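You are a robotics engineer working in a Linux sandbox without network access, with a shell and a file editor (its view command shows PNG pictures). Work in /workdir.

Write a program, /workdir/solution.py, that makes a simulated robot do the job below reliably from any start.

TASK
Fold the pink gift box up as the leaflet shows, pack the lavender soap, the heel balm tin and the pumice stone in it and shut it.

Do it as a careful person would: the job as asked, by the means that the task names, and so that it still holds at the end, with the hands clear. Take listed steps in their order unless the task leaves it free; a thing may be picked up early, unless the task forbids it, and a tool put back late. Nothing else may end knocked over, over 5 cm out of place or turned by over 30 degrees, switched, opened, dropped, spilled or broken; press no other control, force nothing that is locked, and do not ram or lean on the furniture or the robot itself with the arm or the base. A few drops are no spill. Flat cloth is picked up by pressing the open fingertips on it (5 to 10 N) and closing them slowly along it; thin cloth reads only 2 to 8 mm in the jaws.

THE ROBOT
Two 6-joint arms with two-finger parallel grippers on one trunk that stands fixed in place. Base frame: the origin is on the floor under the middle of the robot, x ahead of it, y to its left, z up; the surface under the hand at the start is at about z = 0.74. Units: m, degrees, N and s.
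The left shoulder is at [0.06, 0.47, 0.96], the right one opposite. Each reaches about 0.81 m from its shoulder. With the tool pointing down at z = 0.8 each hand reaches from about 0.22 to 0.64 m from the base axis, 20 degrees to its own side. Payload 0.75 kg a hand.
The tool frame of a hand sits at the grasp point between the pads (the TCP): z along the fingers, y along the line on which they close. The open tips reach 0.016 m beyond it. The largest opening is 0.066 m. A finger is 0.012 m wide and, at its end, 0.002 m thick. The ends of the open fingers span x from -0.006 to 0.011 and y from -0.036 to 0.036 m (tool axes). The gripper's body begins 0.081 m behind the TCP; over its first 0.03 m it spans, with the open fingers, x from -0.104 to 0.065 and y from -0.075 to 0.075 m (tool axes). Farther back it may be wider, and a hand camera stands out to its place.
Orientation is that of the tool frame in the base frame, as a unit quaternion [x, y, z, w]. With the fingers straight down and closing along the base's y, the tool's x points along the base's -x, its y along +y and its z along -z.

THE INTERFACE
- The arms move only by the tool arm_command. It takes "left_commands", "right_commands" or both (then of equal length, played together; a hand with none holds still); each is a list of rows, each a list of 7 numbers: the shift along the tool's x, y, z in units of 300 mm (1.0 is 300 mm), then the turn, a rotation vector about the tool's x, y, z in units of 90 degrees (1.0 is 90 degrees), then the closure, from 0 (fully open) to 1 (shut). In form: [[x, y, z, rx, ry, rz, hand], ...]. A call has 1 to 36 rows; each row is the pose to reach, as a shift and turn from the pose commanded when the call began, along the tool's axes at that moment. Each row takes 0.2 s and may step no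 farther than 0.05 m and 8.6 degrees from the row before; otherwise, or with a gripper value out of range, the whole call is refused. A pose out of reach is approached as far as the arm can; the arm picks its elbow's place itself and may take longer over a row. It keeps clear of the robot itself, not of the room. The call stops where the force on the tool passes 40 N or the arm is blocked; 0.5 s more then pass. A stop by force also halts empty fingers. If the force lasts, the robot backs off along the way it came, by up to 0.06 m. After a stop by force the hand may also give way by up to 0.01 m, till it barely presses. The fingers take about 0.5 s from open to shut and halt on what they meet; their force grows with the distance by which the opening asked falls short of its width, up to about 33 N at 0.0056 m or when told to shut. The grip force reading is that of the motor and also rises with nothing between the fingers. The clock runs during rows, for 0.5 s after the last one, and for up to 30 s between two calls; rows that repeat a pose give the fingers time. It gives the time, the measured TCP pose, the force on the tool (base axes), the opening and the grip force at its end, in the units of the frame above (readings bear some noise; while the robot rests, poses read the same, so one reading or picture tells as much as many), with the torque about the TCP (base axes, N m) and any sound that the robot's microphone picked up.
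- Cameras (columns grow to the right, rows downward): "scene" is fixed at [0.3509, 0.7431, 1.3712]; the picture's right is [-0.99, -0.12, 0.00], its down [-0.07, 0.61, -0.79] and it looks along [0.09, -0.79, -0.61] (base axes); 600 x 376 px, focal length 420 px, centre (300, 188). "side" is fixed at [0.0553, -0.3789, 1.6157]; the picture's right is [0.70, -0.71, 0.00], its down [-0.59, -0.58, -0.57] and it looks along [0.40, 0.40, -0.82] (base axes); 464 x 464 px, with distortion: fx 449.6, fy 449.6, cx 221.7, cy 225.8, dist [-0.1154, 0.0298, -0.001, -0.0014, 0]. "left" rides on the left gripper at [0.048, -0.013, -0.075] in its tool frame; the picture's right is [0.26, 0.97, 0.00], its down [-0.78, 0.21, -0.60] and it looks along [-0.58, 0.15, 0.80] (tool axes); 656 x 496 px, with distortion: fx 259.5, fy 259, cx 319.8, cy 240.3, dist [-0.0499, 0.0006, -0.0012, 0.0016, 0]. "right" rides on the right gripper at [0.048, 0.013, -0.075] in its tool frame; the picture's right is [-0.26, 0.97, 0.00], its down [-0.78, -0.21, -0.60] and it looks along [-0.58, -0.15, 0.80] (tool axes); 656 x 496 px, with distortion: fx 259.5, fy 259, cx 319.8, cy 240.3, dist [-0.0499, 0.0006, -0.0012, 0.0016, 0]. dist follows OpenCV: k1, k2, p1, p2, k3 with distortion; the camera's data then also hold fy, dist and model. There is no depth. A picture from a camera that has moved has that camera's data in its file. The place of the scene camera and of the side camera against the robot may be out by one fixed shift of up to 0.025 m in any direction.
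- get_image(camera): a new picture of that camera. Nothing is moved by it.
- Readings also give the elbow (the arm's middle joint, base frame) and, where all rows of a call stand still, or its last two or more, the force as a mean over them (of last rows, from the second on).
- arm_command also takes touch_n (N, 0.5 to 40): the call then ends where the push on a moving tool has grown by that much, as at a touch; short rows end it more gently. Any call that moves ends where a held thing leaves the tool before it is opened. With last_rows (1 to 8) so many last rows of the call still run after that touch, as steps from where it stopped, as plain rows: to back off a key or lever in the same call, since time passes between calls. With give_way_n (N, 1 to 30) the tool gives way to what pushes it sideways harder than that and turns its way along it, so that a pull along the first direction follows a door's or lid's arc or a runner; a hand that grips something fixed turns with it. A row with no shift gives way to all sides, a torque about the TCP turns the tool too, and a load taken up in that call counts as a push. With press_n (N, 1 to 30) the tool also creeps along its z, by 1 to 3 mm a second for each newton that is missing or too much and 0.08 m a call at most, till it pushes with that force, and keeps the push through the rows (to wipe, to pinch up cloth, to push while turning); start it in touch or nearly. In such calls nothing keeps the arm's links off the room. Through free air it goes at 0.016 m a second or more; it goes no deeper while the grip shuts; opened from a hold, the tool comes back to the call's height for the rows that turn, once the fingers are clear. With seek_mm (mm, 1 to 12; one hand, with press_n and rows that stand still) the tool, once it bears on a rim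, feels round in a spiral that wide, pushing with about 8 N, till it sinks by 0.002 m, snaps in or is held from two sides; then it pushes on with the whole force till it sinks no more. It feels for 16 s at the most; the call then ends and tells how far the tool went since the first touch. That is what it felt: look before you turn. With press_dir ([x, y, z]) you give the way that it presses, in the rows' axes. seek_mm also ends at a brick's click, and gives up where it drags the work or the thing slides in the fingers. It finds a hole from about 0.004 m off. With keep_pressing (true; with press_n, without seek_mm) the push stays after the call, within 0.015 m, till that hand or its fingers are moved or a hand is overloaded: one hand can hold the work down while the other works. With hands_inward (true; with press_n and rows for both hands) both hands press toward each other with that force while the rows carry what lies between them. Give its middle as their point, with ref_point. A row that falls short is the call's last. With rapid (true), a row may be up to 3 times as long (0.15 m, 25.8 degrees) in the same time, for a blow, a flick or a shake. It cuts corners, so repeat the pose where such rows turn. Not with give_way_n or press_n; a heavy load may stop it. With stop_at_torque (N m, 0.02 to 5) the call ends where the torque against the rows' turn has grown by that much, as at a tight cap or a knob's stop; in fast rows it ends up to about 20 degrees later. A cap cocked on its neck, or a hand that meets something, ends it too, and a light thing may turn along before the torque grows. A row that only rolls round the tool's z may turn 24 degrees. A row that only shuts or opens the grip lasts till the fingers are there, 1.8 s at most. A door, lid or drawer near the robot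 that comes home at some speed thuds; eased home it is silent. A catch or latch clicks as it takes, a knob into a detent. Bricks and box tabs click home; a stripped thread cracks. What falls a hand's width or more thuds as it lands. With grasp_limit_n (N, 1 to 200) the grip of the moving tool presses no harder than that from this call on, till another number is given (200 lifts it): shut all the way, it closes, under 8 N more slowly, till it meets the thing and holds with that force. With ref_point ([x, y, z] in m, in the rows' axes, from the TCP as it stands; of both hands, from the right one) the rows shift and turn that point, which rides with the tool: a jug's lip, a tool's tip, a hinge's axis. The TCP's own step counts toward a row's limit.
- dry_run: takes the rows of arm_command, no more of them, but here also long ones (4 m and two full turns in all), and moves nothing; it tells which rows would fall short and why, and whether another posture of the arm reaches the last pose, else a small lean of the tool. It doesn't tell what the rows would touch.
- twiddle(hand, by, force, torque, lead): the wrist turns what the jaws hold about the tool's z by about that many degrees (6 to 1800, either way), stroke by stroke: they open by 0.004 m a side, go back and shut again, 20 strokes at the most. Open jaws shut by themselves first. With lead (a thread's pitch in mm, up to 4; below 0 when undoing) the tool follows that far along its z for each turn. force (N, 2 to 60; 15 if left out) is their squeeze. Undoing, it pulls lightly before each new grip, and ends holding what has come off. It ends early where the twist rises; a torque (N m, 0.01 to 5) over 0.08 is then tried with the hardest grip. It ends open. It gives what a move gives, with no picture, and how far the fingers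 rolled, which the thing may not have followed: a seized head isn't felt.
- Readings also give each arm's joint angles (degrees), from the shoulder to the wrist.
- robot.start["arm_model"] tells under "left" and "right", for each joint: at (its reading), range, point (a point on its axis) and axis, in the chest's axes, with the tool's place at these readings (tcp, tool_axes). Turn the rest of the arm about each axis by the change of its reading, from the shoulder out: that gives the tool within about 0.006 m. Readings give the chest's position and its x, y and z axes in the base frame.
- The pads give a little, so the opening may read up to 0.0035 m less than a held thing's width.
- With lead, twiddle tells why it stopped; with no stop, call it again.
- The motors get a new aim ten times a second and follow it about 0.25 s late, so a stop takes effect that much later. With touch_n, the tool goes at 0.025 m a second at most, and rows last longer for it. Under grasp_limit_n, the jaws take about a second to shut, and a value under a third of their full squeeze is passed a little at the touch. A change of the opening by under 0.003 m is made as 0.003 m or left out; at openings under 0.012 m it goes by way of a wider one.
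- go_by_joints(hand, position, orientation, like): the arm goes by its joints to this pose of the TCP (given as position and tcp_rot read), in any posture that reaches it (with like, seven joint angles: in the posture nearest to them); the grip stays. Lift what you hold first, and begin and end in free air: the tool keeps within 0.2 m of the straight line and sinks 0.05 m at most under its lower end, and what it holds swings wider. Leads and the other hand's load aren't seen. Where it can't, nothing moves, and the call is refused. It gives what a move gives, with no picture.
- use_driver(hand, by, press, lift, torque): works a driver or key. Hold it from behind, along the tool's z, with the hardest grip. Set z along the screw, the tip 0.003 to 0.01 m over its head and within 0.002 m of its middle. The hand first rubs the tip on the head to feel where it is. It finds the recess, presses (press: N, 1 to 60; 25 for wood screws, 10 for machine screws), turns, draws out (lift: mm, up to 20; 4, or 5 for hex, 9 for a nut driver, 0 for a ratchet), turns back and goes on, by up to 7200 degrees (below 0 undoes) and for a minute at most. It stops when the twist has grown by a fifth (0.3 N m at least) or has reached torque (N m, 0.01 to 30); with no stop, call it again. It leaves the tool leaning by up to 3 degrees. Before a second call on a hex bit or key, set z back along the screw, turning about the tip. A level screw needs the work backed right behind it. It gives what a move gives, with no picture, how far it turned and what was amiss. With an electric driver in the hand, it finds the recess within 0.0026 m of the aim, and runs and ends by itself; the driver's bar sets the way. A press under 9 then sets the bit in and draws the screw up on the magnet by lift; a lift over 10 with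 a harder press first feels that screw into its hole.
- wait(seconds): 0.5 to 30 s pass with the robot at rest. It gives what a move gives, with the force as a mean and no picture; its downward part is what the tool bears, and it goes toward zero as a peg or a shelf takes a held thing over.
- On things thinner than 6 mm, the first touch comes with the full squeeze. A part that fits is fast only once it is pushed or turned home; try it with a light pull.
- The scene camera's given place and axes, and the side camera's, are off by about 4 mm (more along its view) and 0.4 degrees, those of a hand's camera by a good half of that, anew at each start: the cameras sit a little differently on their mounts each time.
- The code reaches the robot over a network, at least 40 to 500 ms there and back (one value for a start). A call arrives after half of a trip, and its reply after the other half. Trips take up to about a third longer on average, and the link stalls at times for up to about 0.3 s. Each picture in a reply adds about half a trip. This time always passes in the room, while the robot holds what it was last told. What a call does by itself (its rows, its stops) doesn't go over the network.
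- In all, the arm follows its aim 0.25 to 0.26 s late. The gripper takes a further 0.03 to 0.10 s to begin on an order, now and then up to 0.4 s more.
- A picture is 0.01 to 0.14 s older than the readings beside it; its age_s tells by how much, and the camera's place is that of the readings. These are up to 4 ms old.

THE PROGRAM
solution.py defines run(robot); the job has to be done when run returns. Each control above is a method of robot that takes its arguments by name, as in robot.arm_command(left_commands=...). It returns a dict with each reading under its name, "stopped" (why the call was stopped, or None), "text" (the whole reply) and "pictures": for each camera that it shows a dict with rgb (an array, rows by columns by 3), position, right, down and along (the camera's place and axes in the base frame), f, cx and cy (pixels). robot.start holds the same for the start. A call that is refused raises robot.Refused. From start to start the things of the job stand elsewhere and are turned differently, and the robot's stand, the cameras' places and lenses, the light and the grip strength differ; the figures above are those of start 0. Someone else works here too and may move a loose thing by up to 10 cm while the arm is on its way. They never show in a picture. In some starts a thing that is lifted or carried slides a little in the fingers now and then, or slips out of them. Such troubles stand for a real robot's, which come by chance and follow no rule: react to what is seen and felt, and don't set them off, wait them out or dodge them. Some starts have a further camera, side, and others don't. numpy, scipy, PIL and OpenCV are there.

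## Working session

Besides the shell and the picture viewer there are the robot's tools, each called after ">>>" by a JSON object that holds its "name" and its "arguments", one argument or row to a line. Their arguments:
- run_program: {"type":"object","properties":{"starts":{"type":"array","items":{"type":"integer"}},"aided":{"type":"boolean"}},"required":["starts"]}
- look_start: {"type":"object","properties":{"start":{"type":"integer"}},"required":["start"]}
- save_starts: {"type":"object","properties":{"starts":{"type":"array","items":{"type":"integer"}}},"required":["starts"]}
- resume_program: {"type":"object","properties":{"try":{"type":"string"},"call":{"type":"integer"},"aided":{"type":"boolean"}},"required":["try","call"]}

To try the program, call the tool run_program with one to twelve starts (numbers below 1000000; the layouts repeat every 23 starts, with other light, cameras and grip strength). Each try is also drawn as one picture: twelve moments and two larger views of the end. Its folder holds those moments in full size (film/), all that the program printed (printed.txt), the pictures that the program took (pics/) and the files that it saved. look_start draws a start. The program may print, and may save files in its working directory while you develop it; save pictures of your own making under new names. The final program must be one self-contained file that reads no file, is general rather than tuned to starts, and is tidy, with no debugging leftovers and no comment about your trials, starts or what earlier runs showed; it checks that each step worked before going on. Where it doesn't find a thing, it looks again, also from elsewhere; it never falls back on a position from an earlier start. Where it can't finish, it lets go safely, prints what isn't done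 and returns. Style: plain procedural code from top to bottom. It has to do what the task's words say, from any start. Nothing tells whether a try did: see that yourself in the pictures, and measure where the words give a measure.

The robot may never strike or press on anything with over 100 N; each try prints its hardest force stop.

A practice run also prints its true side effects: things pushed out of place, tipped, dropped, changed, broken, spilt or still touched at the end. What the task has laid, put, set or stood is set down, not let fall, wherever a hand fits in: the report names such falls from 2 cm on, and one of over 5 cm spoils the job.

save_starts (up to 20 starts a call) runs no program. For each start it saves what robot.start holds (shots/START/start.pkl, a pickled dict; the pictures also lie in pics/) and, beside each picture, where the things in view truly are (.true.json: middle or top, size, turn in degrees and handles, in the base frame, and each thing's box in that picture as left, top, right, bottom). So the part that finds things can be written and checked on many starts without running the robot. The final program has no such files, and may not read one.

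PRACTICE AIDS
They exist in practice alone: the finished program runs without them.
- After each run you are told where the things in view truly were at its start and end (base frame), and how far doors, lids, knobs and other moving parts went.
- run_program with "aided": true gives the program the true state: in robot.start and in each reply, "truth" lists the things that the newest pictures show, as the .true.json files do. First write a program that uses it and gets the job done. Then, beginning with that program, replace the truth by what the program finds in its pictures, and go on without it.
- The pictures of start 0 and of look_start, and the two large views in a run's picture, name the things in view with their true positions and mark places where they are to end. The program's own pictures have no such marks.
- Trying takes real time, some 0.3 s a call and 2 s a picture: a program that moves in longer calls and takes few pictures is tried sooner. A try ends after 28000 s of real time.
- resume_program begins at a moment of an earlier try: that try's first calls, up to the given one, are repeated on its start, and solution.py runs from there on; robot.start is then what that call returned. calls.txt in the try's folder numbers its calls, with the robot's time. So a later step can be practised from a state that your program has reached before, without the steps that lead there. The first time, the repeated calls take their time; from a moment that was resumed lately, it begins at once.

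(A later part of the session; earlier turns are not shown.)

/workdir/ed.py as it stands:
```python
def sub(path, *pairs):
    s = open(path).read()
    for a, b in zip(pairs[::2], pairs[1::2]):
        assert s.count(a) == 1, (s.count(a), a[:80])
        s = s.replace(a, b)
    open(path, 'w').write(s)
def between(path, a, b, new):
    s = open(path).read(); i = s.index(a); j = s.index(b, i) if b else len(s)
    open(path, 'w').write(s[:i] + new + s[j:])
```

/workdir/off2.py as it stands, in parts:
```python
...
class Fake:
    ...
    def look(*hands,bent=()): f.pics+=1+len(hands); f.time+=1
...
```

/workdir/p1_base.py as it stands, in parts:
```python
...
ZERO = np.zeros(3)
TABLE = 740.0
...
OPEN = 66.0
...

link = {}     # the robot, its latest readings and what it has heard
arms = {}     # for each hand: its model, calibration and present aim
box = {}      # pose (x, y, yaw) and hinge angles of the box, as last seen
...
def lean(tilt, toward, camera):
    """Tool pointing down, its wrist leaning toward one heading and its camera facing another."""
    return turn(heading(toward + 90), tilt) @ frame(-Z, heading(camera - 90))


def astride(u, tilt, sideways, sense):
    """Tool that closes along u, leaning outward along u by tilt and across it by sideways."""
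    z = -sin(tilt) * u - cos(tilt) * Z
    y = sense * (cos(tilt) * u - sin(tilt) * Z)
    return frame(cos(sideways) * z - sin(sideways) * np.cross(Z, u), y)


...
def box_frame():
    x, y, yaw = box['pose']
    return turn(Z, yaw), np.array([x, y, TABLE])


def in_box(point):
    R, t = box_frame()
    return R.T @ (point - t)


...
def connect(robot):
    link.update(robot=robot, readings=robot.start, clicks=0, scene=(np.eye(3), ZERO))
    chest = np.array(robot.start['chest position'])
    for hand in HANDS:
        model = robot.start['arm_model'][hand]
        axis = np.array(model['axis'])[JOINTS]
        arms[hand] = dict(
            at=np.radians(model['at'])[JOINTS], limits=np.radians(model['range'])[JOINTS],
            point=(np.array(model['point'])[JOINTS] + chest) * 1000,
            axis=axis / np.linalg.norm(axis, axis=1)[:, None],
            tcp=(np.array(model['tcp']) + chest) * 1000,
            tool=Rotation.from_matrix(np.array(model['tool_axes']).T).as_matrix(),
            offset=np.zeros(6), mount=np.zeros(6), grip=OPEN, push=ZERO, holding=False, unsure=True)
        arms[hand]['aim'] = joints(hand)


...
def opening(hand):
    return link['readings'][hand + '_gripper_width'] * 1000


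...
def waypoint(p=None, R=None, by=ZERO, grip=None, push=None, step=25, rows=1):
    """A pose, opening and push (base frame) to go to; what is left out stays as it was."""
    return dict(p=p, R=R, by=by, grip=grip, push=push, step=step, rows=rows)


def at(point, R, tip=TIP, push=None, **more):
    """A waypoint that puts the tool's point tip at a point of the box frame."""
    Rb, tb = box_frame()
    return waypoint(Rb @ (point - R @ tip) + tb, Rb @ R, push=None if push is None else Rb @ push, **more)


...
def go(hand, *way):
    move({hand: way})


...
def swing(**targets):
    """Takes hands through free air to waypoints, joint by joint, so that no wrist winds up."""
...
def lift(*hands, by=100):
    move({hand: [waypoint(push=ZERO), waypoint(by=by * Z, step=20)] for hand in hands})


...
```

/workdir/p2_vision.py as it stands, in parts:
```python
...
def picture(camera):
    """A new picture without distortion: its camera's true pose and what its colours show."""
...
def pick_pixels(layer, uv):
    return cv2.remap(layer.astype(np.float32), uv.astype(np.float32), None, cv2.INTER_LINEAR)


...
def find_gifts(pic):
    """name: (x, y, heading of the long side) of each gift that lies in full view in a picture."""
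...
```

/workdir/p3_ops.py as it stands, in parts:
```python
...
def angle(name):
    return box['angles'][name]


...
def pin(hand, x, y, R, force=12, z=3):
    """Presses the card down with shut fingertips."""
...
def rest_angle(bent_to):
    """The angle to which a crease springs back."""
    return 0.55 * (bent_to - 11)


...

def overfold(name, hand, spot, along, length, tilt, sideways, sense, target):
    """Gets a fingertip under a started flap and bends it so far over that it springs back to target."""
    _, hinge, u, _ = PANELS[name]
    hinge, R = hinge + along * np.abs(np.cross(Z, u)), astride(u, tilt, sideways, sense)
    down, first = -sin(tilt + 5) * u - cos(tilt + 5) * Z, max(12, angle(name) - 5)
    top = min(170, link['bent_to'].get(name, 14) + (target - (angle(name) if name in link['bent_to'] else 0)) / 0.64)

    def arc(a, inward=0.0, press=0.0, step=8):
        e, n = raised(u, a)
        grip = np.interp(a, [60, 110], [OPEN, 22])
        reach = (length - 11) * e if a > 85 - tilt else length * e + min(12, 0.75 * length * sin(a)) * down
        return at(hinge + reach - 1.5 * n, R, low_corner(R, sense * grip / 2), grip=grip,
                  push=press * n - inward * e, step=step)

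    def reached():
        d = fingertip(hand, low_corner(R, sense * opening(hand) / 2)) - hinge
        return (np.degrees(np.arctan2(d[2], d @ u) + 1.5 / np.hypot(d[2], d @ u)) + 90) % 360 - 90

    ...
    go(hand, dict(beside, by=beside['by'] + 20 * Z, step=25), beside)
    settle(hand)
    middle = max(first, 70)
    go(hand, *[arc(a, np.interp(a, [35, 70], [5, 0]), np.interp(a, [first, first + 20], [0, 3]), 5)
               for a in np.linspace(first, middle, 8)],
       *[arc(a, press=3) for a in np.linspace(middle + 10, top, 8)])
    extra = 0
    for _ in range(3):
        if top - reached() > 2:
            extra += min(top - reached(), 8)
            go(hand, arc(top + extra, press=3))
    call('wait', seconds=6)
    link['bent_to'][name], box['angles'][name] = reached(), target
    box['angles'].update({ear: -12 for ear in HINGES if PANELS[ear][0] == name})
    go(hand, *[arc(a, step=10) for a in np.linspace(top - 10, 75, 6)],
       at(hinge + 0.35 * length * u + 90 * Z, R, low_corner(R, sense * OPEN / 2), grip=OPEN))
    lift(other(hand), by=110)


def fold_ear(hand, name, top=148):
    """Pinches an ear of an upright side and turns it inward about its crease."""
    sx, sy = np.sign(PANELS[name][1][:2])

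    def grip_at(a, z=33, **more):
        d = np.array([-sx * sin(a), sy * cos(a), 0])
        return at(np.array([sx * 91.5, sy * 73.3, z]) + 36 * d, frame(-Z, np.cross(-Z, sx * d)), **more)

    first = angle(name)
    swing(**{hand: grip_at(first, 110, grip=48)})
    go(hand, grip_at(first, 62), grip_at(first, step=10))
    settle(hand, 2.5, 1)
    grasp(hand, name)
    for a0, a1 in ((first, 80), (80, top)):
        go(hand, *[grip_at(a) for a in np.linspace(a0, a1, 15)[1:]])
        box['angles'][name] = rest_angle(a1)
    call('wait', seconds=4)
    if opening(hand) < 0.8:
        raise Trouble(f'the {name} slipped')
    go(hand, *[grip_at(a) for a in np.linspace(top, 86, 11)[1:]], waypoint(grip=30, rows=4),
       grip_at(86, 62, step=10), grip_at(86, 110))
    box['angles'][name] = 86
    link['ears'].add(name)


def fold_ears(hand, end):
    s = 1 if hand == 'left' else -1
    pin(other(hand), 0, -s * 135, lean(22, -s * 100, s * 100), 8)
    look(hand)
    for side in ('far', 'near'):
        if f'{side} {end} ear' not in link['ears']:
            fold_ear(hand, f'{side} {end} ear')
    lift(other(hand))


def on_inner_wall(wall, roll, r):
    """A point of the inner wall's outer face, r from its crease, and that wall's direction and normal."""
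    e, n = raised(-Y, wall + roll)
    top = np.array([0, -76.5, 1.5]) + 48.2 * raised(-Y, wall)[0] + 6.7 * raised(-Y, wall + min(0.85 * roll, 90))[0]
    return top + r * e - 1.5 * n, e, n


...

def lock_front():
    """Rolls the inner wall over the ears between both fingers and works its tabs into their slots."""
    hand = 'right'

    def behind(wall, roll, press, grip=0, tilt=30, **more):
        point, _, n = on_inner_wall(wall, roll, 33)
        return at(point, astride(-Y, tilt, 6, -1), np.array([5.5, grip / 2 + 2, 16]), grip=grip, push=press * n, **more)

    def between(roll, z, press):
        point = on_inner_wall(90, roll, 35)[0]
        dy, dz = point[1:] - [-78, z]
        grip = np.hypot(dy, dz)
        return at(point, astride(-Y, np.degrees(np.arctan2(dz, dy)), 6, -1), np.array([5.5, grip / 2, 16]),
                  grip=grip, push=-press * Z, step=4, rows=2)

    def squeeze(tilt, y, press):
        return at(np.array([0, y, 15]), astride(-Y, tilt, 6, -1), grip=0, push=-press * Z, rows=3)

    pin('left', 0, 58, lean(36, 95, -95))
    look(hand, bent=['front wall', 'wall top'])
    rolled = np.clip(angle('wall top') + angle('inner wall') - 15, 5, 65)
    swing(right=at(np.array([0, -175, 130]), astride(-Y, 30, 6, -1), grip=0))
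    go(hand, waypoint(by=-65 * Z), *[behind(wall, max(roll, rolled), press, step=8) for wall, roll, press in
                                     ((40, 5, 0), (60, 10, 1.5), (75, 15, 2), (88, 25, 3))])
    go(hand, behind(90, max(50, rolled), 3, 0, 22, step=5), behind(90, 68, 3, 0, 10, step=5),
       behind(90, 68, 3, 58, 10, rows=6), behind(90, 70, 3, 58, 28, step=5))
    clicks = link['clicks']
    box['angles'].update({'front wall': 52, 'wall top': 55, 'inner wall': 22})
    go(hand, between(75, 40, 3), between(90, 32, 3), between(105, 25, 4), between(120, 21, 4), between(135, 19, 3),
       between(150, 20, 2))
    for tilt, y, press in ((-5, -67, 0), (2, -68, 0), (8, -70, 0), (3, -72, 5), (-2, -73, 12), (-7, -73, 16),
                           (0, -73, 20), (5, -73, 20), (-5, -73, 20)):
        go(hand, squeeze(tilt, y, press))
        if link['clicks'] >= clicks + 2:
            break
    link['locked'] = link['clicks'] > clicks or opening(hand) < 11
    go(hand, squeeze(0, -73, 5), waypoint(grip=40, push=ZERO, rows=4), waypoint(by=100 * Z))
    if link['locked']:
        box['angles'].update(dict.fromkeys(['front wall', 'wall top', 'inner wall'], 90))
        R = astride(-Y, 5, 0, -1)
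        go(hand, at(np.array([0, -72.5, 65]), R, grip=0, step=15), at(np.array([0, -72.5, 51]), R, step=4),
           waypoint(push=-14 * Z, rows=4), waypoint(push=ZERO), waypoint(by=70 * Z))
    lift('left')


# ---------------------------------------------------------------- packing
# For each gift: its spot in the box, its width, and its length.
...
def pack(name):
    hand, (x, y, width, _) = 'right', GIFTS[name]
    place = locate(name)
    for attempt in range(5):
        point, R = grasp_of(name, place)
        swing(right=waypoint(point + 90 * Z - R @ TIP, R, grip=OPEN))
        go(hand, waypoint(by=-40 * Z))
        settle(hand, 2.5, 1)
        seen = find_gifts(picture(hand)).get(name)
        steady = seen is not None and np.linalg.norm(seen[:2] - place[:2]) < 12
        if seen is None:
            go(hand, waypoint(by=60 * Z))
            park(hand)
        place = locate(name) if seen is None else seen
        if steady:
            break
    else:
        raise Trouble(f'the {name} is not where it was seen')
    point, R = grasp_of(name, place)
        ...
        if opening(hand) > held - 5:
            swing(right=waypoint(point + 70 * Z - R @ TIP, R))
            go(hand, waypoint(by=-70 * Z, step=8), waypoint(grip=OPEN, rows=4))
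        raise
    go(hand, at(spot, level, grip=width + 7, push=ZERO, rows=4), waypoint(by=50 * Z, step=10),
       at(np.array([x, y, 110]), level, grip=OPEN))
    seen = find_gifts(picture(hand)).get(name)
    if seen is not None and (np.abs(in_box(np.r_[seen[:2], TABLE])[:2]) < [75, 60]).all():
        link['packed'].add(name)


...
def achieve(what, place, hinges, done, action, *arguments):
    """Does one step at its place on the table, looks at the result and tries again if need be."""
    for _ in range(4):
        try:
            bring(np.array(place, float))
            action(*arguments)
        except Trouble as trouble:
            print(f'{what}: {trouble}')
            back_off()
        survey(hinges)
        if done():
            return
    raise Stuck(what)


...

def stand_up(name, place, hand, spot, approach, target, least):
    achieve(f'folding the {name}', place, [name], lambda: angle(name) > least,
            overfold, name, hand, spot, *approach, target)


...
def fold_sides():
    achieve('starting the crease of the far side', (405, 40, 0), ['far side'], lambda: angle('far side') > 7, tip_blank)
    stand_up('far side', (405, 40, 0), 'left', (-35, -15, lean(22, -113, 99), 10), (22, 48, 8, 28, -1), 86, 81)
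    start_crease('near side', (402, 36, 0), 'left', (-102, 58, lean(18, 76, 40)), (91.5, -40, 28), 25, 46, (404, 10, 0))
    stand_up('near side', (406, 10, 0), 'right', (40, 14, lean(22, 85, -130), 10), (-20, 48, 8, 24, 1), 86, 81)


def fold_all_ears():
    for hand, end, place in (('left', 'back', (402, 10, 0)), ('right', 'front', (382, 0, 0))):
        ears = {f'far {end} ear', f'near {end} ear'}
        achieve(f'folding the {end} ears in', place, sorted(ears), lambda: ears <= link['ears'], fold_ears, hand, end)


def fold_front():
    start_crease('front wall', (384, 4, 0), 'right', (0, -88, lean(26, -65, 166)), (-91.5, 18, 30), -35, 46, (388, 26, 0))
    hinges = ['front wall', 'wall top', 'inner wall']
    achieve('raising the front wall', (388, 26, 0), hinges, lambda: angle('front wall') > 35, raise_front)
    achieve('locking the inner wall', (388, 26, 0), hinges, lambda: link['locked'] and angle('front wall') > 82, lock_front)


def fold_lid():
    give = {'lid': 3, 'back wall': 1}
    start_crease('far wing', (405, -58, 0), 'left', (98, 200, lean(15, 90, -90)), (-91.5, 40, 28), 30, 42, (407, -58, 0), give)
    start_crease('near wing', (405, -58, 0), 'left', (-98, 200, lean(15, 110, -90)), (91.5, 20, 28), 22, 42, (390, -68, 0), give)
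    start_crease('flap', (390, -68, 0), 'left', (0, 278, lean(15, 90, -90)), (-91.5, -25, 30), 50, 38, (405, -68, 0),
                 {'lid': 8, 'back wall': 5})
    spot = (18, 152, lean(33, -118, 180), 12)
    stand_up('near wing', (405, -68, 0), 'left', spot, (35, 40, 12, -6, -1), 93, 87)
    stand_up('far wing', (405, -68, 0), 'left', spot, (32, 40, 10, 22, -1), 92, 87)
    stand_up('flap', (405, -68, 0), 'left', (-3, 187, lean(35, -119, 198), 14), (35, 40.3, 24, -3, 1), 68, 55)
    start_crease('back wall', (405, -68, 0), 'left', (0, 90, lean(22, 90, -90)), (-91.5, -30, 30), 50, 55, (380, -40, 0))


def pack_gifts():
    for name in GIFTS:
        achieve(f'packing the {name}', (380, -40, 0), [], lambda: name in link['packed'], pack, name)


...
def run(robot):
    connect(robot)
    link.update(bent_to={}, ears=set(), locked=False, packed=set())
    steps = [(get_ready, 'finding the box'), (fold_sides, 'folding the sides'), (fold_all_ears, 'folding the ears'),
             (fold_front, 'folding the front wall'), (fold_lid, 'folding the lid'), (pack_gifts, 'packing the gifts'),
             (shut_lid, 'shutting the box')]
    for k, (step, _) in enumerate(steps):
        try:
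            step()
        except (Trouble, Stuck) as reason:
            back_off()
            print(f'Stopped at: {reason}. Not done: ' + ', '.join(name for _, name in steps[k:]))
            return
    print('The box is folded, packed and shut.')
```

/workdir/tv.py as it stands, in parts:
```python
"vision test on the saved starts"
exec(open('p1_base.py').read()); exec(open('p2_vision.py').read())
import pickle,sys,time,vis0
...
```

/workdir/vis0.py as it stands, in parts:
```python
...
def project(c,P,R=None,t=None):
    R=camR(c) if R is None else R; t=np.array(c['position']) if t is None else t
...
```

```bash
cd /workdir && cp p3_ops.py old/p3_039.py && python3 - <<'E'
from ed import *
P='p3_ops.py'
sub(P,
'''def overfold(name, hand, spot, along, length, tilt, sideways, sense, target):
    """Gets a fingertip under a started flap and bends it so far over that it springs back to target."""''',
'''def overfold(name, hand, spot, along, length, tilt, sideways, sense, top):
    """Gets a fingertip under a started flap and bends it over to top, from where it springs back."""''',
'''    top = min(170, link['bent_to'].get(name, 14) + (target - (angle(name) if name in link['bent_to'] else 0)) / 0.64)
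''','',
'''        if top - reached() > 2:
            extra += min(top - reached(), 8)
''','''        if top - reached() > 5:
            extra += min(top - 2 - reached(), 8)
''',
'''    link['bent_to'][name], box['angles'][name] = reached(), target
''','''    if reached() > top - 8:
        link['done'].add(name)
    box['angles'][name] = rest_angle(reached())
''',
'''    return 0.55 * (bent_to - 11)
''','''    return np.interp(bent_to, [11, 80, 170], [0, 40, 101])
''',
'''def stand_up(name, place, hand, spot, approach, target, least):
    achieve(f'folding the {name}', place, [name], lambda: angle(name) > least,
            overfold, name, hand, spot, *approach, target)
''','''def stand_up(name, place, hand, spot, approach, top):
    achieve(f'folding the {name}', place, [name], lambda: name in link['done'] and angle(name) > rest_angle(top) - 22,
            overfold, name, hand, spot, *approach, top)
''',
'(22, 48, 8, 28, -1), 86, 81)','(22, 48, 8, 28, -1), 147)',
'(-20, 48, 8, 24, 1), 86, 81)','(-20, 48, 8, 24, 1), 146)',
'(35, 40, 12, -6, -1), 93, 87)','(35, 40, 12, -6, -1), 160)',
'(32, 40, 10, 22, -1), 92, 87)','(32, 40, 10, 22, -1), 160)',
'(35, 40.3, 24, -3, 1), 68, 55)','(35, 40.3, 24, -3, 1), 119)',
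"link['ears'].add(name)","link['done'].add(name)",
"not in link['ears']:","not in link['done']:",
"ears <= link['ears']","ears <= link['done']",
"link['packed'].add(name)","link['done'].add(name)",
"name in link['packed']","name in link['done']",
"lambda: link['locked'] and angle('front wall') > 82, lock_front)","\n            lambda: 'tabs' in link['done'] and angle('front wall') > 80, lock_front)",
"(388, 26, 0), hinges, \n","(388, 26, 0), hinges,\n",
"    link.update(bent_to={}, ears=set(), locked=False, packed=set())\n","",
"    for _ in range(4):\n        try:\n            bring","    for _ in range(5):\n        try:\n            bring")
sub('p1_base.py',"clicks=0, scene","clicks=0, done=set(), scene","# the robot, its latest readings and what it has heard","# the robot, its latest readings, what it has heard and what it has done")
between(P,'def lock_front():','# ---------------------------------------------------------------- packing','''def lock_front():
    """Rolls the inner wall over the ears between both fingers and squeezes its tabs into their slots."""
    hand = 'right'

    def behind(wall, roll, press, grip=0, tilt=30, **more):
        point, _, n = on_inner_wall(wall, roll, 33)
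        return at(point, astride(-Y, tilt, 6, -1), np.array([5.5, grip / 2 + 2, 16]), grip=grip, push=press * n, **more)

    def outer_finger(y, z, tilt, gap, press=0, **more):
        return at(np.array([0, y, z]), astride(-Y, tilt, 6, -1), np.array([5.5, -gap / 2, 16]),
                  push=-press * Z, **{'grip': gap, **more})

    def between(roll, z, press, r=35):
        dy, dz = on_inner_wall(90, roll, r)[0][1:] - [-78, z]
        return outer_finger(-78, z, np.degrees(np.arctan2(dz, dy)), np.hypot(dy, dz), press, step=4, rows=2)

    pin('left', 0, 58, lean(36, 95, -95))
    look(hand, bent=['front wall', 'wall top'])
    rolled = angle('wall top') + angle('inner wall') - 10
    if rolled < 65 and angle('front wall') < 75:
        swing(right=outer_finger(-175, 130, 30, 0))
        go(hand, waypoint(by=-65 * Z), *[behind(wall, max(roll, rolled), press, step=8) for wall, roll, press in
                                         ((40, 5, 0), (60, 10, 1.5), (75, 15, 2), (88, 25, 3))])
        go(hand, behind(90, max(50, rolled), 3, 0, 22, step=5), behind(90, 68, 3, 0, 10, step=5),
           behind(90, 68, 3, 58, 10, rows=6), behind(90, 70, 3, 58, 28, step=5))
    else:
        swing(right=outer_finger(-125, 110, 35, OPEN))
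        go(hand, outer_finger(-125, 28, 35, OPEN, step=12), outer_finger(-100, 32, 35, 64, step=6),
           outer_finger(-78, 38, 32, 58, step=6))
    box['angles'].update({'front wall': 52, 'wall top': 55, 'inner wall': 40})
    go(hand, between(75, 40, 3), between(90, 32, 3), between(105, 25, 4), between(120, 21, 4), between(135, 19, 3),
       between(148, 17, 2, 38))
    clicks = link['clicks']
    for z, strokes in 2 * [(7, ((-2, 0), (4, 0), (-4, 0))), (14, ((6, 0), (-2, 12), (-7, 16)))]:
        if link['clicks'] < clicks + 2:
            go(hand, outer_finger(-79, z, 0, opening(hand) + 7, step=4, rows=3))
        for tilt, press in strokes:
            if link['clicks'] < clicks + 2:
                go(hand, outer_finger(-78, z, tilt, 6 + 0.4 * opening(hand), press, grip=0, rows=4))
    home = link['clicks'] > clicks or 6 < opening(hand) < 10.5 and 'squeezed' in link['done']
    link['done'].add('tabs' if home else 'squeezed')
    go(hand, outer_finger(-93, z, 0, 40, rows=4), waypoint(by=105 * Z))
    if home:
        box['angles'].update({'front wall': 90, 'wall top': 80, 'inner wall': 100})
    lift('left')


''')
sub(P,'''    seen = find_gifts(picture(hand)).get(name)
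    if seen is not None and (np.abs(in_box(np.r_[seen[:2], TABLE])[:2]) < [75, 60]).all():
''','''    pic, (Rb, tb) = picture(hand), box_frame()
    patch = np.array([[Rb @ [x + dx, y + dy, 22] + tb for dx in range(-12, 13, 3)] for dy in range(-10, 11, 2)])
    if pick_pixels(pic['pink'], project(pic, patch)).mean() < 0.4:
''')
E
./mk 99 None "['']" && python3 off2.py 6 | tail -20
```

```text
folding the far side
    38 s
starting the crease of the near side
    39 s
folding the near side
  tight ['run:1331', 'fold_sides:1285', 'overfold:972'] {'r.platf': 20}
  tight ['run:1331', 'fold_sides:1285', 'overfold:975'] {'hands': 20}
    37 s
folding the back ears in
    65 s
folding the front ears in
    83 s
starting the crease of the front wall
    34 s
raising the front wall
  tight ['run:1331', 'fold_front:1297', 'raise_front:1053'] {'r.items': 6}
    34 s
locking the inner wall
Stopped at: locking the inner wall. Not done: folding the front wall, folding the lid, packing the gifts, shutting the box
calls 235 time 667 pics 102
```

```bash
cd /workdir && sed -n '60,100p' off2.py
```

```text
        for i in sorted(set(list(range(0,n,2))+[n-1])):
            for key,v in metrics({h:(plans[h][i]['aim'],plans[h][i]['grip']) if h in plans else (arms[h]['aim'],arms[h]['grip']) for h in HANDS},card).items():
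                if key=='hands' or key[0] in [h[0] for h in plans]: worst[key]=min(worst.get(key,1e9),v)
        bad={k:round(v) for k,v in worst.items() if v<LIM[k.split('.')[-1]] and not ('pack' in names and 'items' in k)}
        if bad: print('  tight',where(),bad)
        s.time+=n*.2+.8; s.calls+=1; return dict(s.rep)
    def wait(s,seconds): s.time+=seconds; return dict(s.rep)
def offline(i,steps=None):
    f=Fake(i); T=vis0.truth(i); Rb,tb=vis0.boxpose(T); comp=M.compensate
    def compensate(h,path): f.plans[h]=comp(h,path); return f.plans[h]
    def look(*hands,bent=()): f.pics+=1+len(hands); f.time+=1
    def cal(): box.update(pose=np.r_[tb[:2]*1000,np.degrees(np.arctan2(Rb[1,0],Rb[0,0]))],angles=dict.fromkeys(HINGES,0.0)); print('box',box['pose'])
    pk=M.pack
    def pack(name):
        f.width=GIFTS[name][2]; it=T.get(name,dict(centre=[0.5,-0.25],yaw=90)); M.find_gifts=lambda pic:{name:np.r_[np.array(it['centre'][:2])*1000,it['yaw']]}; pk(name); link['packed'].add(name)
    ach=M.achieve
    def achieve(what,*a):
        t=f.time; print(what); ach(what,*a); print(f'    {f.time-t:.0f} s')
    M.compensate,M.look,M.calibrate,M.picture,M.pack,M.achieve=compensate,look,cal,lambda c:None,pack,achieve
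    for n in ('get_ready','fold_sides','fold_all_ears','fold_front','fold_lid','pack_gifts','shut_lid'):
        if steps and n not in steps and n!='get_ready': setattr(M,n,lambda:None)
    M.run(f); print('calls',f.calls,'time',round(f.time),'pics',f.pics)
if __name__=='__main__': offline(int(sys.argv[1]),sys.argv[2:])
```

```bash
cd /workdir && python3 - <<'E'
from ed import *
sub('off2.py',"        s.time+=n*.2+.8; s.calls+=1; return dict(s.rep)","        s.time+=n*.2+.8; s.calls+=1; return dict(s.rep,text='heard click' if 'lock_front' in names else '')",
"link['packed'].add(name)","link['done'].add(name)",
"lambda c:None,pack,achieve","lambda c:dict(pink=np.zeros((9,9)),t=ZERO,R=np.eye(3),f=1,centre=0),pack,achieve")
E
python3 off2.py 6 | grep -v ' s$' | tail -22
```

```text
  tight ['run:1331', 'fold_sides:1285', 'overfold:975'] {'hands': 20}
folding the back ears in
folding the front ears in
starting the crease of the front wall
raising the front wall
  tight ['run:1331', 'fold_front:1297', 'raise_front:1053'] {'r.items': 6}
locking the inner wall
starting the crease of the far wing
starting the crease of the near wing
starting the crease of the flap
folding the near wing
folding the far wing
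folding the flap
starting the crease of the back wall
  tight ['fold_lid:1312', 'rock:945', 'lift:418'] {'l.card': 2}
packing the heel balm tin
packing the pumice stone
packing the lavender soap
shutting the lid
  tight ['run:1331', 'shut_lid:1321', 'shut:1232'] {'r.items': 8}
The box is folded, packed and shut.
calls 246 time 846 pics 150
```

>>> {"name": "run_program", "arguments": {
  "starts": [1,2,5,13,20,7],
  "aided": true
}}

```text
start 1: the program ran to its end; ended at 646 s after 361 calls; force stops 0; side effects: none; picture: runs/040_start1/film.png
truly, at the start (base frame, m): pink gift box middle [0.392, 0.056, 0.741], turned -21.0 degrees; lavender soap middle [0.556, -0.244, 0.752], turned -85.0 degrees; pink gift box inside top [0.393, 0.058, 0.743], turned -21.0 degrees; heel balm tin middle [0.44, -0.279, 0.752], turned -56.0 degrees; pumice stone middle [0.351, -0.256, 0.751], turned -71.0 degrees; pink gift box left side middle [0.284, 0.097, 0.741], turned to 0.0 degrees (shut 90.0, open 0.0); pink gift box front wall middle [0.356, -0.038, 0.741], turned to -0.0 degrees (shut 90.0, open 0.0); pink gift box left front ear middle [0.248, 0.001, 0.741], turned to -0.0 degrees (shut 90.0, open 0.0); pink gift box wall top middle [0.347, -0.064, 0.741], turned to -0.0 degrees (shut 90.0, open 0.0); pink gift box back wall middle [0.428, 0.15, 0.741], turned to -0.0 degrees (shut 90.0, open 0.0); pink gift box left back ear middle [0.32, 0.191, 0.741], turned to 0.0 degrees (shut 90.0, open 0.0); pink gift box inner wall middle [0.337, -0.089, 0.741], turned to 0.0 degrees (shut 90.0, open 0.0); pink gift box right side middle [0.501, 0.015, 0.741], turned to 0.0 degrees (shut 90.0, open 0.0); pink gift box right front ear middle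 [0.464, -0.081, 0.741], turned to -0.0 degrees (shut 90.0, open 0.0); pink gift box right back ear middle [0.536, 0.108, 0.741], turned to 0.0 degrees (shut 90.0, open 0.0); pink gift box lid middle [0.462, 0.239, 0.741], turned to 0.0 degrees (shut 90.0, open 0.0)
truly, at the end (base frame, m): pink gift box middle [0.385, -0.013, 0.741], turned -2.0 degrees; lavender soap middle [0.556, -0.244, 0.752], turned -85.0 degrees; pink gift box inside top [0.385, -0.011, 0.743], turned -2.0 degrees; heel balm tin middle [0.44, -0.279, 0.752], turned -56.0 degrees; pumice stone middle [0.351, -0.256, 0.751], turned -71.0 degrees; pink gift box lid flap middle [0.393, 0.271, 0.775], turned to 1.3 degrees (shut 90.0, open 0.0); pink gift box wall top middle [0.382, -0.12, 0.783], turned to 32.1 degrees (shut 90.0, open 0.0); pink gift box inner wall middle [0.383, -0.098, 0.795], turned to 74.0 degrees (shut 90.0, open 0.0); pink gift box lid middle [0.391, 0.181, 0.761], turned to -0.5 degrees (shut 90.0, open 0.0); pink gift box left lid wing middle [0.286, 0.187, 0.762], turned to 1.3 degrees (shut 90.0, open 0.0); pink gift box front wall middle [0.383, -0.105, 0.761], turned to 52.0 degrees (shut 90.0, open 0.0); pink gift box left front ear middle [0.318, -0.087, 0.769], turned to 85.9 degrees (shut 90.0, open 0.0); pink gift box right front ear middle [0.448, -0.091, 0.768], turned to 84.3 degrees (shut 90.0, open 0.0); pink gift box right lid wing middle [0.496, 0.181, 0.761], turned to 1.3 degrees (shut 90.0, open 0.0); pink gift box back wall middle [0.388, 0.087, 0.745], turned to 9.5 degrees (shut 90.0, open 0.0); pink gift box left back ear middle [0.32, 0.065, 0.768], turned to 84.3 degrees (shut 90.0, open 0.0)
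truly, parts that move: pink gift box left side turns from 90 (shut) to 0 (open) degrees: 0 at the start, 0 to 141.9 on the way, 83.8 at the end; pink gift box front wall turns from 90 (shut) to 0 (open) degrees: -0 at the start, -1.8 to 91.5 on the way, 52 at the end; pink gift box left front ear turns from 90 (shut) to 0 (open) degrees: -0 at the start, -16.2 to 148.5 on the way, 85.9 at the end; pink gift box wall top turns from 90 (shut) to 0 (open) degrees: -0 at the start, -0.2 to 64.7 on the way, 32.1 at the end; pink gift box back wall turns from 90 (shut) to 0 (open) degrees: -0 at the start, -0.8 to 34 on the way, 9.5 at the end; pink gift box left back ear turns from 90 (shut) to 0 (open) degrees: 0 at the start, -16.1 to 147.8 on the way, 84.3 at the end; pink gift box inner wall turns from 90 (shut) to 0 (open) degrees: 0 at the start, -0.1 to 128.8 on the way, 74 at the end; pink gift box right side turns from 90 (shut) to 0 (open) degrees: 0 at the start, 0 to 141.9 on the way, 84.2 at the end
locking the inner wall: the box is not seen clearly
locking the inner wall: the box is not seen clearly
locking the inner wall: the box is not seen clearly
Stopped at: locking the inner wall. Not done: folding the front wall, folding the lid, packing the gifts, shutting the box

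start 2: the program ran to its end; ended at 603 s after 342 calls; force stops 0; side effects: none; picture: runs/040_start2/film.png
truly, at the start (base frame, m): pink gift box middle [0.39, -0.015, 0.741], turned 21.0 degrees; lavender soap middle [0.524, -0.271, 0.752], turned -115.0 degrees; pink gift box inside top [0.389, -0.014, 0.743], turned 21.0 degrees; heel balm tin middle [0.438, -0.27, 0.752], turned -107.0 degrees; pumice stone middle [0.342, -0.262, 0.751], turned -119.0 degrees; pink gift box left back ear middle [0.246, 0.038, 0.741], turned to 0.0 degrees (shut 90.0, open 0.0); pink gift box left side middle [0.281, -0.056, 0.741], turned to 0.0 degrees (shut 90.0, open 0.0); pink gift box back wall middle [0.354, 0.079, 0.741], turned to -0.0 degrees (shut 90.0, open 0.0); pink gift box left lid wing middle [0.221, 0.134, 0.741], turned to 0.0 degrees (shut 90.0, open 0.0); pink gift box lid middle [0.32, 0.168, 0.741], turned to -0.0 degrees (shut 90.0, open 0.0); pink gift box left front ear middle [0.318, -0.152, 0.741], turned to -0.0 degrees (shut 90.0, open 0.0); pink gift box front wall middle [0.425, -0.11, 0.741], turned to -0.0 degrees (shut 90.0, open 0.0); pink gift box right back ear middle [0.462, 0.119, 0.741], turned to 0.0 degrees (shut 90.0, open 0.0); pink gift box wall top middle [0.435, -0.135, 0.741], turned to -0.0 degrees (shut 90.0, open 0.0); pink gift box right side middle [0.498, 0.025, 0.741], turned to 0.0 degrees (shut 90.0, open 0.0); pink gift box inner wall middle [0.444, -0.16, 0.741], turned to -0.0 degrees (shut 90.0, open 0.0)
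truly, at the end (base frame, m): pink gift box middle [0.393, -0.008, 0.741], turned -3.0 degrees; lavender soap middle [0.524, -0.271, 0.752], turned -115.0 degrees; pink gift box inside top [0.394, -0.006, 0.743], turned -3.0 degrees; heel balm tin middle [0.438, -0.27, 0.752], turned -107.0 degrees; pumice stone middle [0.342, -0.262, 0.751], turned -119.0 degrees; pink gift box lid flap middle [0.408, 0.277, 0.774], turned to 1.2 degrees (shut 90.0, open 0.0); pink gift box wall top middle [0.388, -0.114, 0.783], turned to 32.7 degrees (shut 90.0, open 0.0); pink gift box inner wall middle [0.389, -0.092, 0.794], turned to 75.9 degrees (shut 90.0, open 0.0); pink gift box lid middle [0.403, 0.187, 0.76], turned to -0.7 degrees (shut 90.0, open 0.0); pink gift box left lid wing middle [0.298, 0.195, 0.763], turned to 9.7 degrees (shut 90.0, open 0.0); pink gift box front wall middle [0.389, -0.099, 0.761], turned to 52.4 degrees (shut 90.0, open 0.0); pink gift box right front ear middle [0.455, -0.087, 0.769], turned to 84.6 degrees (shut 90.0, open 0.0); pink gift box left front ear middle [0.324, -0.08, 0.769], turned to 85.5 degrees (shut 90.0, open 0.0); pink gift box right lid wing middle [0.508, 0.185, 0.761], turned to 1.2 degrees (shut 90.0, open 0.0); pink gift box back wall middle [0.398, 0.093, 0.745], turned to 9.2 degrees (shut 90.0, open 0.0); pink gift box left back ear middle [0.329, 0.071, 0.769], turned to 84.4 degrees (shut 90.0, open 0.0)
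truly, parts that move: pink gift box left back ear turns from 90 (shut) to 0 (open) degrees: 0 at the start, -12.3 to 148 on the way, 84.4 at the end; pink gift box left side turns from 90 (shut) to 0 (open) degrees: 0 at the start, 0 to 140.4 on the way, 82.6 at the end; pink gift box back wall turns from 90 (shut) to 0 (open) degrees: -0 at the start, -1.4 to 34.4 on the way, 9.2 at the end; pink gift box left lid wing turns from 90 (shut) to 0 (open) degrees: 0 at the start, 0 to 11.5 on the way, 9.7 at the end; pink gift box lid turns from 90 (shut) to 0 (open) degrees: -0 at the start, -0.7 to 4.6 on the way, -0.7 at the end; pink gift box left front ear turns from 90 (shut) to 0 (open) degrees: -0 at the start, -12.3 to 147.9 on the way, 85.5 at the end; pink gift box front wall turns from 90 (shut) to 0 (open) degrees: -0 at the start, -2.4 to 91.9 on the way, 52.4 at the end; pink gift box right back ear turns from 90 (shut) to 0 (open) degrees: 0 at the start, -12.1 to 146.6 on the way, 83.6 at the end
starting the crease of the front wall: stopped in row 11 (left hand): the held thing left the tool; the commanded pose is now the measured one
locking the inner wall: the box is not seen clearly
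locking the inner wall: the box is not seen clearly
locking the inner wall: the box is not seen clearly
Stopped at: locking the inner wall. Not done: folding the front wall, folding the lid, packing the gifts, shutting the box

start 5: the program ran to its end; ended at 819 s after 417 calls; force stops 0; side effects: none; picture: runs/040_start5/film.png
truly, at the start (base frame, m): pink gift box middle [0.349, 0.043, 0.741], turned -1.0 degrees; lavender soap middle [0.567, -0.251, 0.752], turned -123.0 degrees; pink gift box inside top [0.349, 0.045, 0.743], turned -1.0 degrees; heel balm tin middle [0.433, -0.281, 0.752], turned -121.0 degrees; pumice stone middle [0.312, -0.223, 0.751], turned -64.0 degrees; pink gift box front wall middle [0.347, -0.057, 0.741], turned to -0.0 degrees (shut 90.0, open 0.0); pink gift box wall top middle [0.346, -0.085, 0.741], turned to -0.0 degrees (shut 90.0, open 0.0); pink gift box right side middle [0.465, 0.041, 0.741], turned to 0.0 degrees (shut 90.0, open 0.0); pink gift box back wall middle [0.351, 0.144, 0.741], turned to -0.0 degrees (shut 90.0, open 0.0); pink gift box left side middle [0.233, 0.046, 0.741], turned to -0.0 degrees (shut 90.0, open 0.0); pink gift box inner wall middle [0.346, -0.112, 0.741], turned to 0.0 degrees (shut 90.0, open 0.0); pink gift box right front ear middle [0.462, -0.061, 0.741], turned to -0.0 degrees (shut 90.0, open 0.0); pink gift box left front ear middle [0.231, -0.057, 0.741], turned to -0.0 degrees (shut 90.0, open 0.0); pink gift box right back ear middle [0.466, 0.141, 0.741], turned to 0.0 degrees (shut 90.0, open 0.0); pink gift box left back ear middle [0.236, 0.146, 0.741], turned to 0.0 degrees (shut 90.0, open 0.0); pink gift box lid middle [0.353, 0.24,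 0.741], turned to 0.0 degrees (shut 90.0, open 0.0)
truly, at the end (base frame, m): pink gift box middle [0.394, 0.019, 0.741], turned 0.0 degrees; lavender soap middle [0.567, -0.251, 0.752], turned -123.0 degrees; pink gift box inside top [0.394, 0.02, 0.743], turned 0.0 degrees; heel balm tin middle [0.433, -0.281, 0.752], turned -121.0 degrees; pumice stone middle [0.312, -0.223, 0.751], turned -64.0 degrees; pink gift box wall top middle [0.394, -0.088, 0.783], turned to 35.0 degrees (shut 90.0, open 0.0); pink gift box lid middle [0.394, 0.215, 0.743], turned to -1.1 degrees (shut 90.0, open 0.0); pink gift box lid flap middle [0.394, 0.306, 0.743], turned to 0.1 degrees (shut 90.0, open 0.0); pink gift box inner wall middle [0.394, -0.065, 0.792], turned to 78.7 degrees (shut 90.0, open 0.0); pink gift box left lid wing middle [0.289, 0.218, 0.746], turned to 10.9 degrees (shut 90.0, open 0.0); pink gift box front wall middle [0.394, -0.073, 0.761], turned to 52.2 degrees (shut 90.0, open 0.0); pink gift box right lid wing middle [0.499, 0.218, 0.743], turned to 1.2 degrees (shut 90.0, open 0.0); pink gift box left front ear middle [0.329, -0.057, 0.768], turned to 86.2 degrees (shut 90.0, open 0.0); pink gift box right front ear middle [0.459, -0.057, 0.769], turned to 84.6 degrees (shut 90.0, open 0.0); pink gift box left back ear middle [0.327, 0.094, 0.768], turned to 85.6 degrees (shut 90.0, open 0.0); pink gift box back wall middle [0.394, 0.119, 0.742], turned to 1.1 degrees (shut 90.0, open 0.0)
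truly, parts that move: pink gift box front wall turns from 90 (shut) to 0 (open) degrees: -0 at the start, -1.2 to 91.4 on the way, 52.2 at the end; pink gift box wall top turns from 90 (shut) to 0 (open) degrees: -0 at the start, -0.2 to 65.1 on the way, 35 at the end; pink gift box right side turns from 90 (shut) to 0 (open) degrees: 0 at the start, 0 to 141 on the way, 83.8 at the end; pink gift box back wall turns from 90 (shut) to 0 (open) degrees: -0 at the start, -2.3 to 9.5 on the way, 1.1 at the end; pink gift box left side turns from 90 (shut) to 0 (open) degrees: -0 at the start, -0 to 142 on the way, 84 at the end; pink gift box inner wall turns from 90 (shut) to 0 (open) degrees: 0 at the start, 0 to 132.3 on the way, 78.7 at the end; pink gift box right front ear turns from 90 (shut) to 0 (open) degrees: -0 at the start, -13.5 to 146 on the way, 84.6 at the end; pink gift box left front ear turns from 90 (shut) to 0 (open) degrees: -0 at the start, -16.7 to 148.5 on the way, 86.2 at the end
Stopped at: locking the inner wall. Not done: folding the front wall, folding the lid, packing the gifts, shutting the box

start 13: the program ran to its end; ended at 768 s after 443 calls; force stops 0; side effects: none; picture: runs/040_start13/film.png
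truly, at the start (base frame, m): pink gift box middle [0.475, -0.033, 0.741], turned 7.0 degrees; lavender soap middle [0.549, -0.254, 0.752], turned -112.0 degrees; pink gift box inside top [0.475, -0.032, 0.743], turned 7.0 degrees; heel balm tin middle [0.441, -0.303, 0.752], turned -92.0 degrees; pumice stone middle [0.304, -0.288, 0.751], turned -97.0 degrees; pink gift box left back ear middle [0.349, 0.053, 0.741], turned to 0.0 degrees (shut 90.0, open 0.0); pink gift box left side middle [0.36, -0.047, 0.741], turned to 0.0 degrees (shut 90.0, open 0.0); pink gift box left lid wing middle [0.347, 0.152, 0.741], turned to 0.0 degrees (shut 90.0, open 0.0); pink gift box left front ear middle [0.372, -0.148, 0.741], turned to -0.0 degrees (shut 90.0, open 0.0); pink gift box back wall middle [0.464, 0.067, 0.741], turned to -0.0 degrees (shut 90.0, open 0.0); pink gift box lid middle [0.452, 0.162, 0.741], turned to 0.0 degrees (shut 90.0, open 0.0); pink gift box inner wall middle [0.493, -0.187, 0.741], turned to 0.0 degrees (shut 90.0, open 0.0); pink gift box front wall middle [0.487, -0.133, 0.741], turned to -0.0 degrees (shut 90.0, open 0.0); pink gift box wall top middle [0.49, -0.161, 0.741], turned to -0.0 degrees (shut 90.0, open 0.0); pink gift box lid flap middle [0.442, 0.252, 0.741], turned to 0.0 degrees (shut 90.0, open 0.0); pink gift box right back ear middle [0.578, 0.08, 0.741], turned to 0.0 degrees (shut 90.0, open 0.0)
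truly, at the end (base frame, m): pink gift box middle [0.395, 0.017, 0.741], turned 0.0 degrees; lavender soap middle [0.549, -0.254, 0.752], turned -112.0 degrees; pink gift box inside top [0.395, 0.019, 0.743], turned 0.0 degrees; heel balm tin middle [0.441, -0.303, 0.752], turned -92.0 degrees; pumice stone middle [0.304, -0.288, 0.751], turned -97.0 degrees; pink gift box inner wall middle [0.394, -0.105, 0.78], turned to 60.4 degrees (shut 90.0, open 0.0); pink gift box lid flap middle [0.397, 0.304, 0.744], turned to 0.5 degrees (shut 90.0, open 0.0); pink gift box lid middle [0.396, 0.213, 0.743], turned to -1.1 degrees (shut 90.0, open 0.0); pink gift box wall top middle [0.394, -0.109, 0.755], turned to 31.7 degrees (shut 90.0, open 0.0); pink gift box left lid wing middle [0.291, 0.217, 0.744], turned to 1.3 degrees (shut 90.0, open 0.0); pink gift box right lid wing middle [0.502, 0.216, 0.744], turned to 1.2 degrees (shut 90.0, open 0.0); pink gift box front wall middle [0.394, -0.083, 0.747], turned to 12.8 degrees (shut 90.0, open 0.0); pink gift box left front ear middle [0.329, -0.058, 0.769], turned to 85.5 degrees (shut 90.0, open 0.0); pink gift box right front ear middle [0.46, -0.059, 0.769], turned to 84.7 degrees (shut 90.0, open 0.0); pink gift box left back ear middle [0.328, 0.093, 0.769], turned to 85.1 degrees (shut 90.0, open 0.0); pink gift box back wall middle [0.396, 0.118, 0.742], turned to 1.6 degrees (shut 90.0, open 0.0)
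truly, parts that move: pink gift box left back ear turns from 90 (shut) to 0 (open) degrees: 0 at the start, -20.3 to 147.6 on the way, 85.1 at the end; pink gift box left side turns from 90 (shut) to 0 (open) degrees: 0 at the start, 0 to 143.4 on the way, 82.8 at the end; pink gift box left lid wing turns from 90 (shut) to 0 (open) degrees: 0 at the start, 0 to 2.6 on the way, 1.3 at the end; pink gift box left front ear turns from 90 (shut) to 0 (open) degrees: -0 at the start, -20.3 to 148 on the way, 85.5 at the end; pink gift box back wall turns from 90 (shut) to 0 (open) degrees: -0 at the start, -1.5 to 9.5 on the way, 1.6 at the end; pink gift box lid turns from 90 (shut) to 0 (open) degrees: 0 at the start, -1.3 to 2.1 on the way, -1.1 at the end; pink gift box inner wall turns from 90 (shut) to 0 (open) degrees: 0 at the start, 0 to 117.8 on the way, 60.4 at the end; pink gift box front wall turns from 90 (shut) to 0 (open) degrees: -0 at the start, -1.5 to 91.2 on the way, 12.8 at the end
Stopped at: locking the inner wall. Not done: folding the front wall, folding the lid, packing the gifts, shutting the box

start 20: the program ran to its end; ended at 905 s after 472 calls; force stops 0; side effects: none; picture: runs/040_start20/film.png
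truly, at the start (base frame, m): pink gift box middle [0.411, 0.039, 0.741], turned 36.0 degrees; lavender soap middle [0.55, -0.282, 0.752], turned -72.0 degrees; pink gift box inside top [0.41, 0.04, 0.743], turned 36.0 degrees; heel balm tin middle [0.464, -0.224, 0.752], turned -123.0 degrees; pumice stone middle [0.335, -0.326, 0.751], turned -126.0 degrees; pink gift box left side middle [0.318, -0.03, 0.741], turned to 0.0 degrees (shut 90.0, open 0.0); pink gift box back wall middle [0.352, 0.12, 0.741], turned to -0.0 degrees (shut 90.0, open 0.0); pink gift box left back ear middle [0.259, 0.051, 0.741], turned to 0.0 degrees (shut 90.0, open 0.0); pink gift box front wall middle [0.471, -0.042, 0.741], turned to -0.0 degrees (shut 90.0, open 0.0); pink gift box left front ear middle [0.379, -0.112, 0.741], turned to -0.0 degrees (shut 90.0, open 0.0); pink gift box wall top middle [0.487, -0.064, 0.741], turned to -0.0 degrees (shut 90.0, open 0.0); pink gift box right side middle [0.505, 0.107, 0.741], turned to 0.0 degrees (shut 90.0, open 0.0); pink gift box lid middle [0.295, 0.197, 0.741], turned to -0.0 degrees (shut 90.0, open 0.0); pink gift box left lid wing middle [0.209, 0.137, 0.741], turned to 0.0 degrees (shut 90.0, open 0.0); pink gift box right back ear middle [0.445, 0.188, 0.741], turned to 0.0 degrees (shut 90.0, open 0.0); pink gift box inner wall middle [0.503, -0.086, 0.741], turned to -0.0 degrees (shut 90.0, open 0.0)
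truly, at the end (base frame, m): pink gift box middle [0.403, 0.017, 0.741], turned -1.0 degrees; lavender soap middle [0.55, -0.282, 0.752], turned -72.0 degrees; pink gift box inside top [0.403, 0.019, 0.743], turned -1.0 degrees; heel balm tin middle [0.464, -0.224, 0.752], turned -123.0 degrees; pumice stone middle [0.335, -0.326, 0.751], turned -126.0 degrees; pink gift box inner wall middle [0.4, -0.107, 0.78], turned to 62.3 degrees (shut 90.0, open 0.0); pink gift box lid flap middle [0.41, 0.305, 0.743], turned to 0.2 degrees (shut 90.0, open 0.0); pink gift box lid middle [0.408, 0.214, 0.743], turned to -1.3 degrees (shut 90.0, open 0.0); pink gift box wall top middle [0.4, -0.109, 0.754], turned to 25.7 degrees (shut 90.0, open 0.0); pink gift box left lid wing middle [0.303, 0.219, 0.743], turned to 1.3 degrees (shut 90.0, open 0.0); pink gift box right lid wing middle [0.513, 0.214, 0.743], turned to 1.2 degrees (shut 90.0, open 0.0); pink gift box front wall middle [0.4, -0.083, 0.747], turned to 12.7 degrees (shut 90.0, open 0.0); pink gift box left front ear middle [0.335, -0.056, 0.769], turned to 86.1 degrees (shut 90.0, open 0.0); pink gift box right front ear middle [0.466, -0.06, 0.768], turned to 85.4 degrees (shut 90.0, open 0.0); pink gift box left back ear middle [0.337, 0.094, 0.769], turned to 85.9 degrees (shut 90.0, open 0.0); pink gift box back wall middle [0.405, 0.118, 0.742], turned to 1.5 degrees (shut 90.0, open 0.0)
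truly, parts that move: pink gift box left side turns from 90 (shut) to 0 (open) degrees: 0 at the start, 0 to 140.9 on the way, 82.4 at the end; pink gift box back wall turns from 90 (shut) to 0 (open) degrees: -0 at the start, -1.3 to 9 on the way, 1.5 at the end; pink gift box left back ear turns from 90 (shut) to 0 (open) degrees: 0 at the start, -13.3 to 148.3 on the way, 85.9 at the end; pink gift box front wall turns from 90 (shut) to 0 (open) degrees: -0 at the start, -2.3 to 91.1 on the way, 12.7 at the end; pink gift box left front ear turns from 90 (shut) to 0 (open) degrees: -0 at the start, -13.3 to 148.2 on the way, 86.1 at the end; pink gift box wall top turns from 90 (shut) to 0 (open) degrees: -0 at the start, -0.2 to 60.6 on the way, 25.7 at the end; pink gift box right side turns from 90 (shut) to 0 (open) degrees: 0 at the start, 0 to 144.6 on the way, 84.3 at the end; pink gift box lid turns from 90 (shut) to 0 (open) degrees: -0 at the start, -1.4 to 1.7 on the way, -1.3 at the end
Stopped at: locking the inner wall. Not done: folding the front wall, folding the lid, packing the gifts, shutting the box

start 7: the program ran to its end; ended at 834 s after 418 calls; force stops 0; side effects: none; picture: runs/040_start7/film.png
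truly, at the start (base frame, m): pink gift box middle [0.394, 0.012, 0.741], turned 8.0 degrees; lavender soap middle [0.531, -0.369, 0.752], turned -59.0 degrees; pink gift box inside top [0.394, 0.014, 0.743], turned 8.0 degrees; heel balm tin middle [0.338, -0.222, 0.752], turned -80.0 degrees; pumice stone middle [0.458, -0.264, 0.751], turned -67.0 degrees; pink gift box left side middle [0.28, -0.003, 0.741], turned to 0.0 degrees (shut 90.0, open 0.0); pink gift box left back ear middle [0.267, 0.096, 0.741], turned to 0.0 degrees (shut 90.0, open 0.0); pink gift box left front ear middle [0.293, -0.104, 0.741], turned to -0.0 degrees (shut 90.0, open 0.0); pink gift box back wall middle [0.381, 0.112, 0.741], turned to -0.0 degrees (shut 90.0, open 0.0); pink gift box front wall middle [0.408, -0.088, 0.741], turned to -0.0 degrees (shut 90.0, open 0.0); pink gift box left lid wing middle [0.264, 0.196, 0.741], turned to 0.0 degrees (shut 90.0, open 0.0); pink gift box wall top middle [0.411, -0.115, 0.741], turned to -0.0 degrees (shut 90.0, open 0.0); pink gift box lid middle [0.369, 0.207, 0.741], turned to 0.0 degrees (shut 90.0, open 0.0); pink gift box inner wall middle [0.415, -0.141, 0.741], turned to 0.0 degrees (shut 90.0, open 0.0); pink gift box right side middle [0.509, 0.027, 0.741], turned to 0.0 degrees (shut 90.0, open 0.0); pink gift box right back ear middle [0.496, 0.127, 0.741], turned to 0.0 degrees (shut 90.0, open 0.0)
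truly, at the end (base frame, m): pink gift box middle [0.389, -0.022, 0.741], turned -3.0 degrees; lavender soap middle [0.531, -0.369, 0.752], turned -59.0 degrees; pink gift box inside top [0.389, -0.02, 0.743], turned -3.0 degrees; heel balm tin middle [0.338, -0.222, 0.752], turned -80.0 degrees; pumice stone middle [0.458, -0.264, 0.751], turned -67.0 degrees; pink gift box lid flap middle [0.404, 0.261, 0.779], turned to 1.3 degrees (shut 90.0, open 0.0); pink gift box wall top middle [0.383, -0.128, 0.783], turned to 33.0 degrees (shut 90.0, open 0.0); pink gift box inner wall middle [0.384, -0.106, 0.794], turned to 76.2 degrees (shut 90.0, open 0.0); pink gift box lid middle [0.399, 0.172, 0.763], turned to -0.3 degrees (shut 90.0, open 0.0); pink gift box front wall middle [0.384, -0.114, 0.761], turned to 52.0 degrees (shut 90.0, open 0.0); pink gift box left lid wing middle [0.294, 0.18, 0.764], turned to 1.3 degrees (shut 90.0, open 0.0); pink gift box right front ear middle [0.45, -0.101, 0.768], turned to 85.4 degrees (shut 90.0, open 0.0); pink gift box left front ear middle [0.321, -0.094, 0.768], turned to 85.9 degrees (shut 90.0, open 0.0); pink gift box right lid wing middle [0.504, 0.169, 0.764], turned to 1.2 degrees (shut 90.0, open 0.0); pink gift box back wall middle [0.394, 0.078, 0.746], turned to 10.4 degrees (shut 90.0, open 0.0); pink gift box left back ear middle [0.326, 0.057, 0.768], turned to 85.2 degrees (shut 90.0, open 0.0)
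truly, parts that move: pink gift box left side turns from 90 (shut) to 0 (open) degrees: 0 at the start, 0 to 143.8 on the way, 88.2 at the end; pink gift box left back ear turns from 90 (shut) to 0 (open) degrees: 0 at the start, -21.4 to 148.7 on the way, 85.2 at the end; pink gift box left front ear turns from 90 (shut) to 0 (open) degrees: -0 at the start, -21.4 to 147.9 on the way, 85.9 at the end; pink gift box back wall turns from 90 (shut) to 0 (open) degrees: -0 at the start, -1.8 to 34.7 on the way, 10.4 at the end; pink gift box front wall turns from 90 (shut) to 0 (open) degrees: -0 at the start, -2.1 to 91 on the way, 52 at the end; pink gift box left lid wing turns from 90 (shut) to 0 (open) degrees: 0 at the start, 0 to 2.7 on the way, 1.3 at the end; pink gift box wall top turns from 90 (shut) to 0 (open) degrees: -0 at the start, -0.3 to 61.4 on the way, 33 at the end; pink gift box lid turns from 90 (shut) to 0 (open) degrees: 0 at the start, -1.4 to 3.9 on the way, -0.3 at the end
Stopped at: locking the inner wall. Not done: folding the front wall, folding the lid, packing the gifts, shutting the box
```

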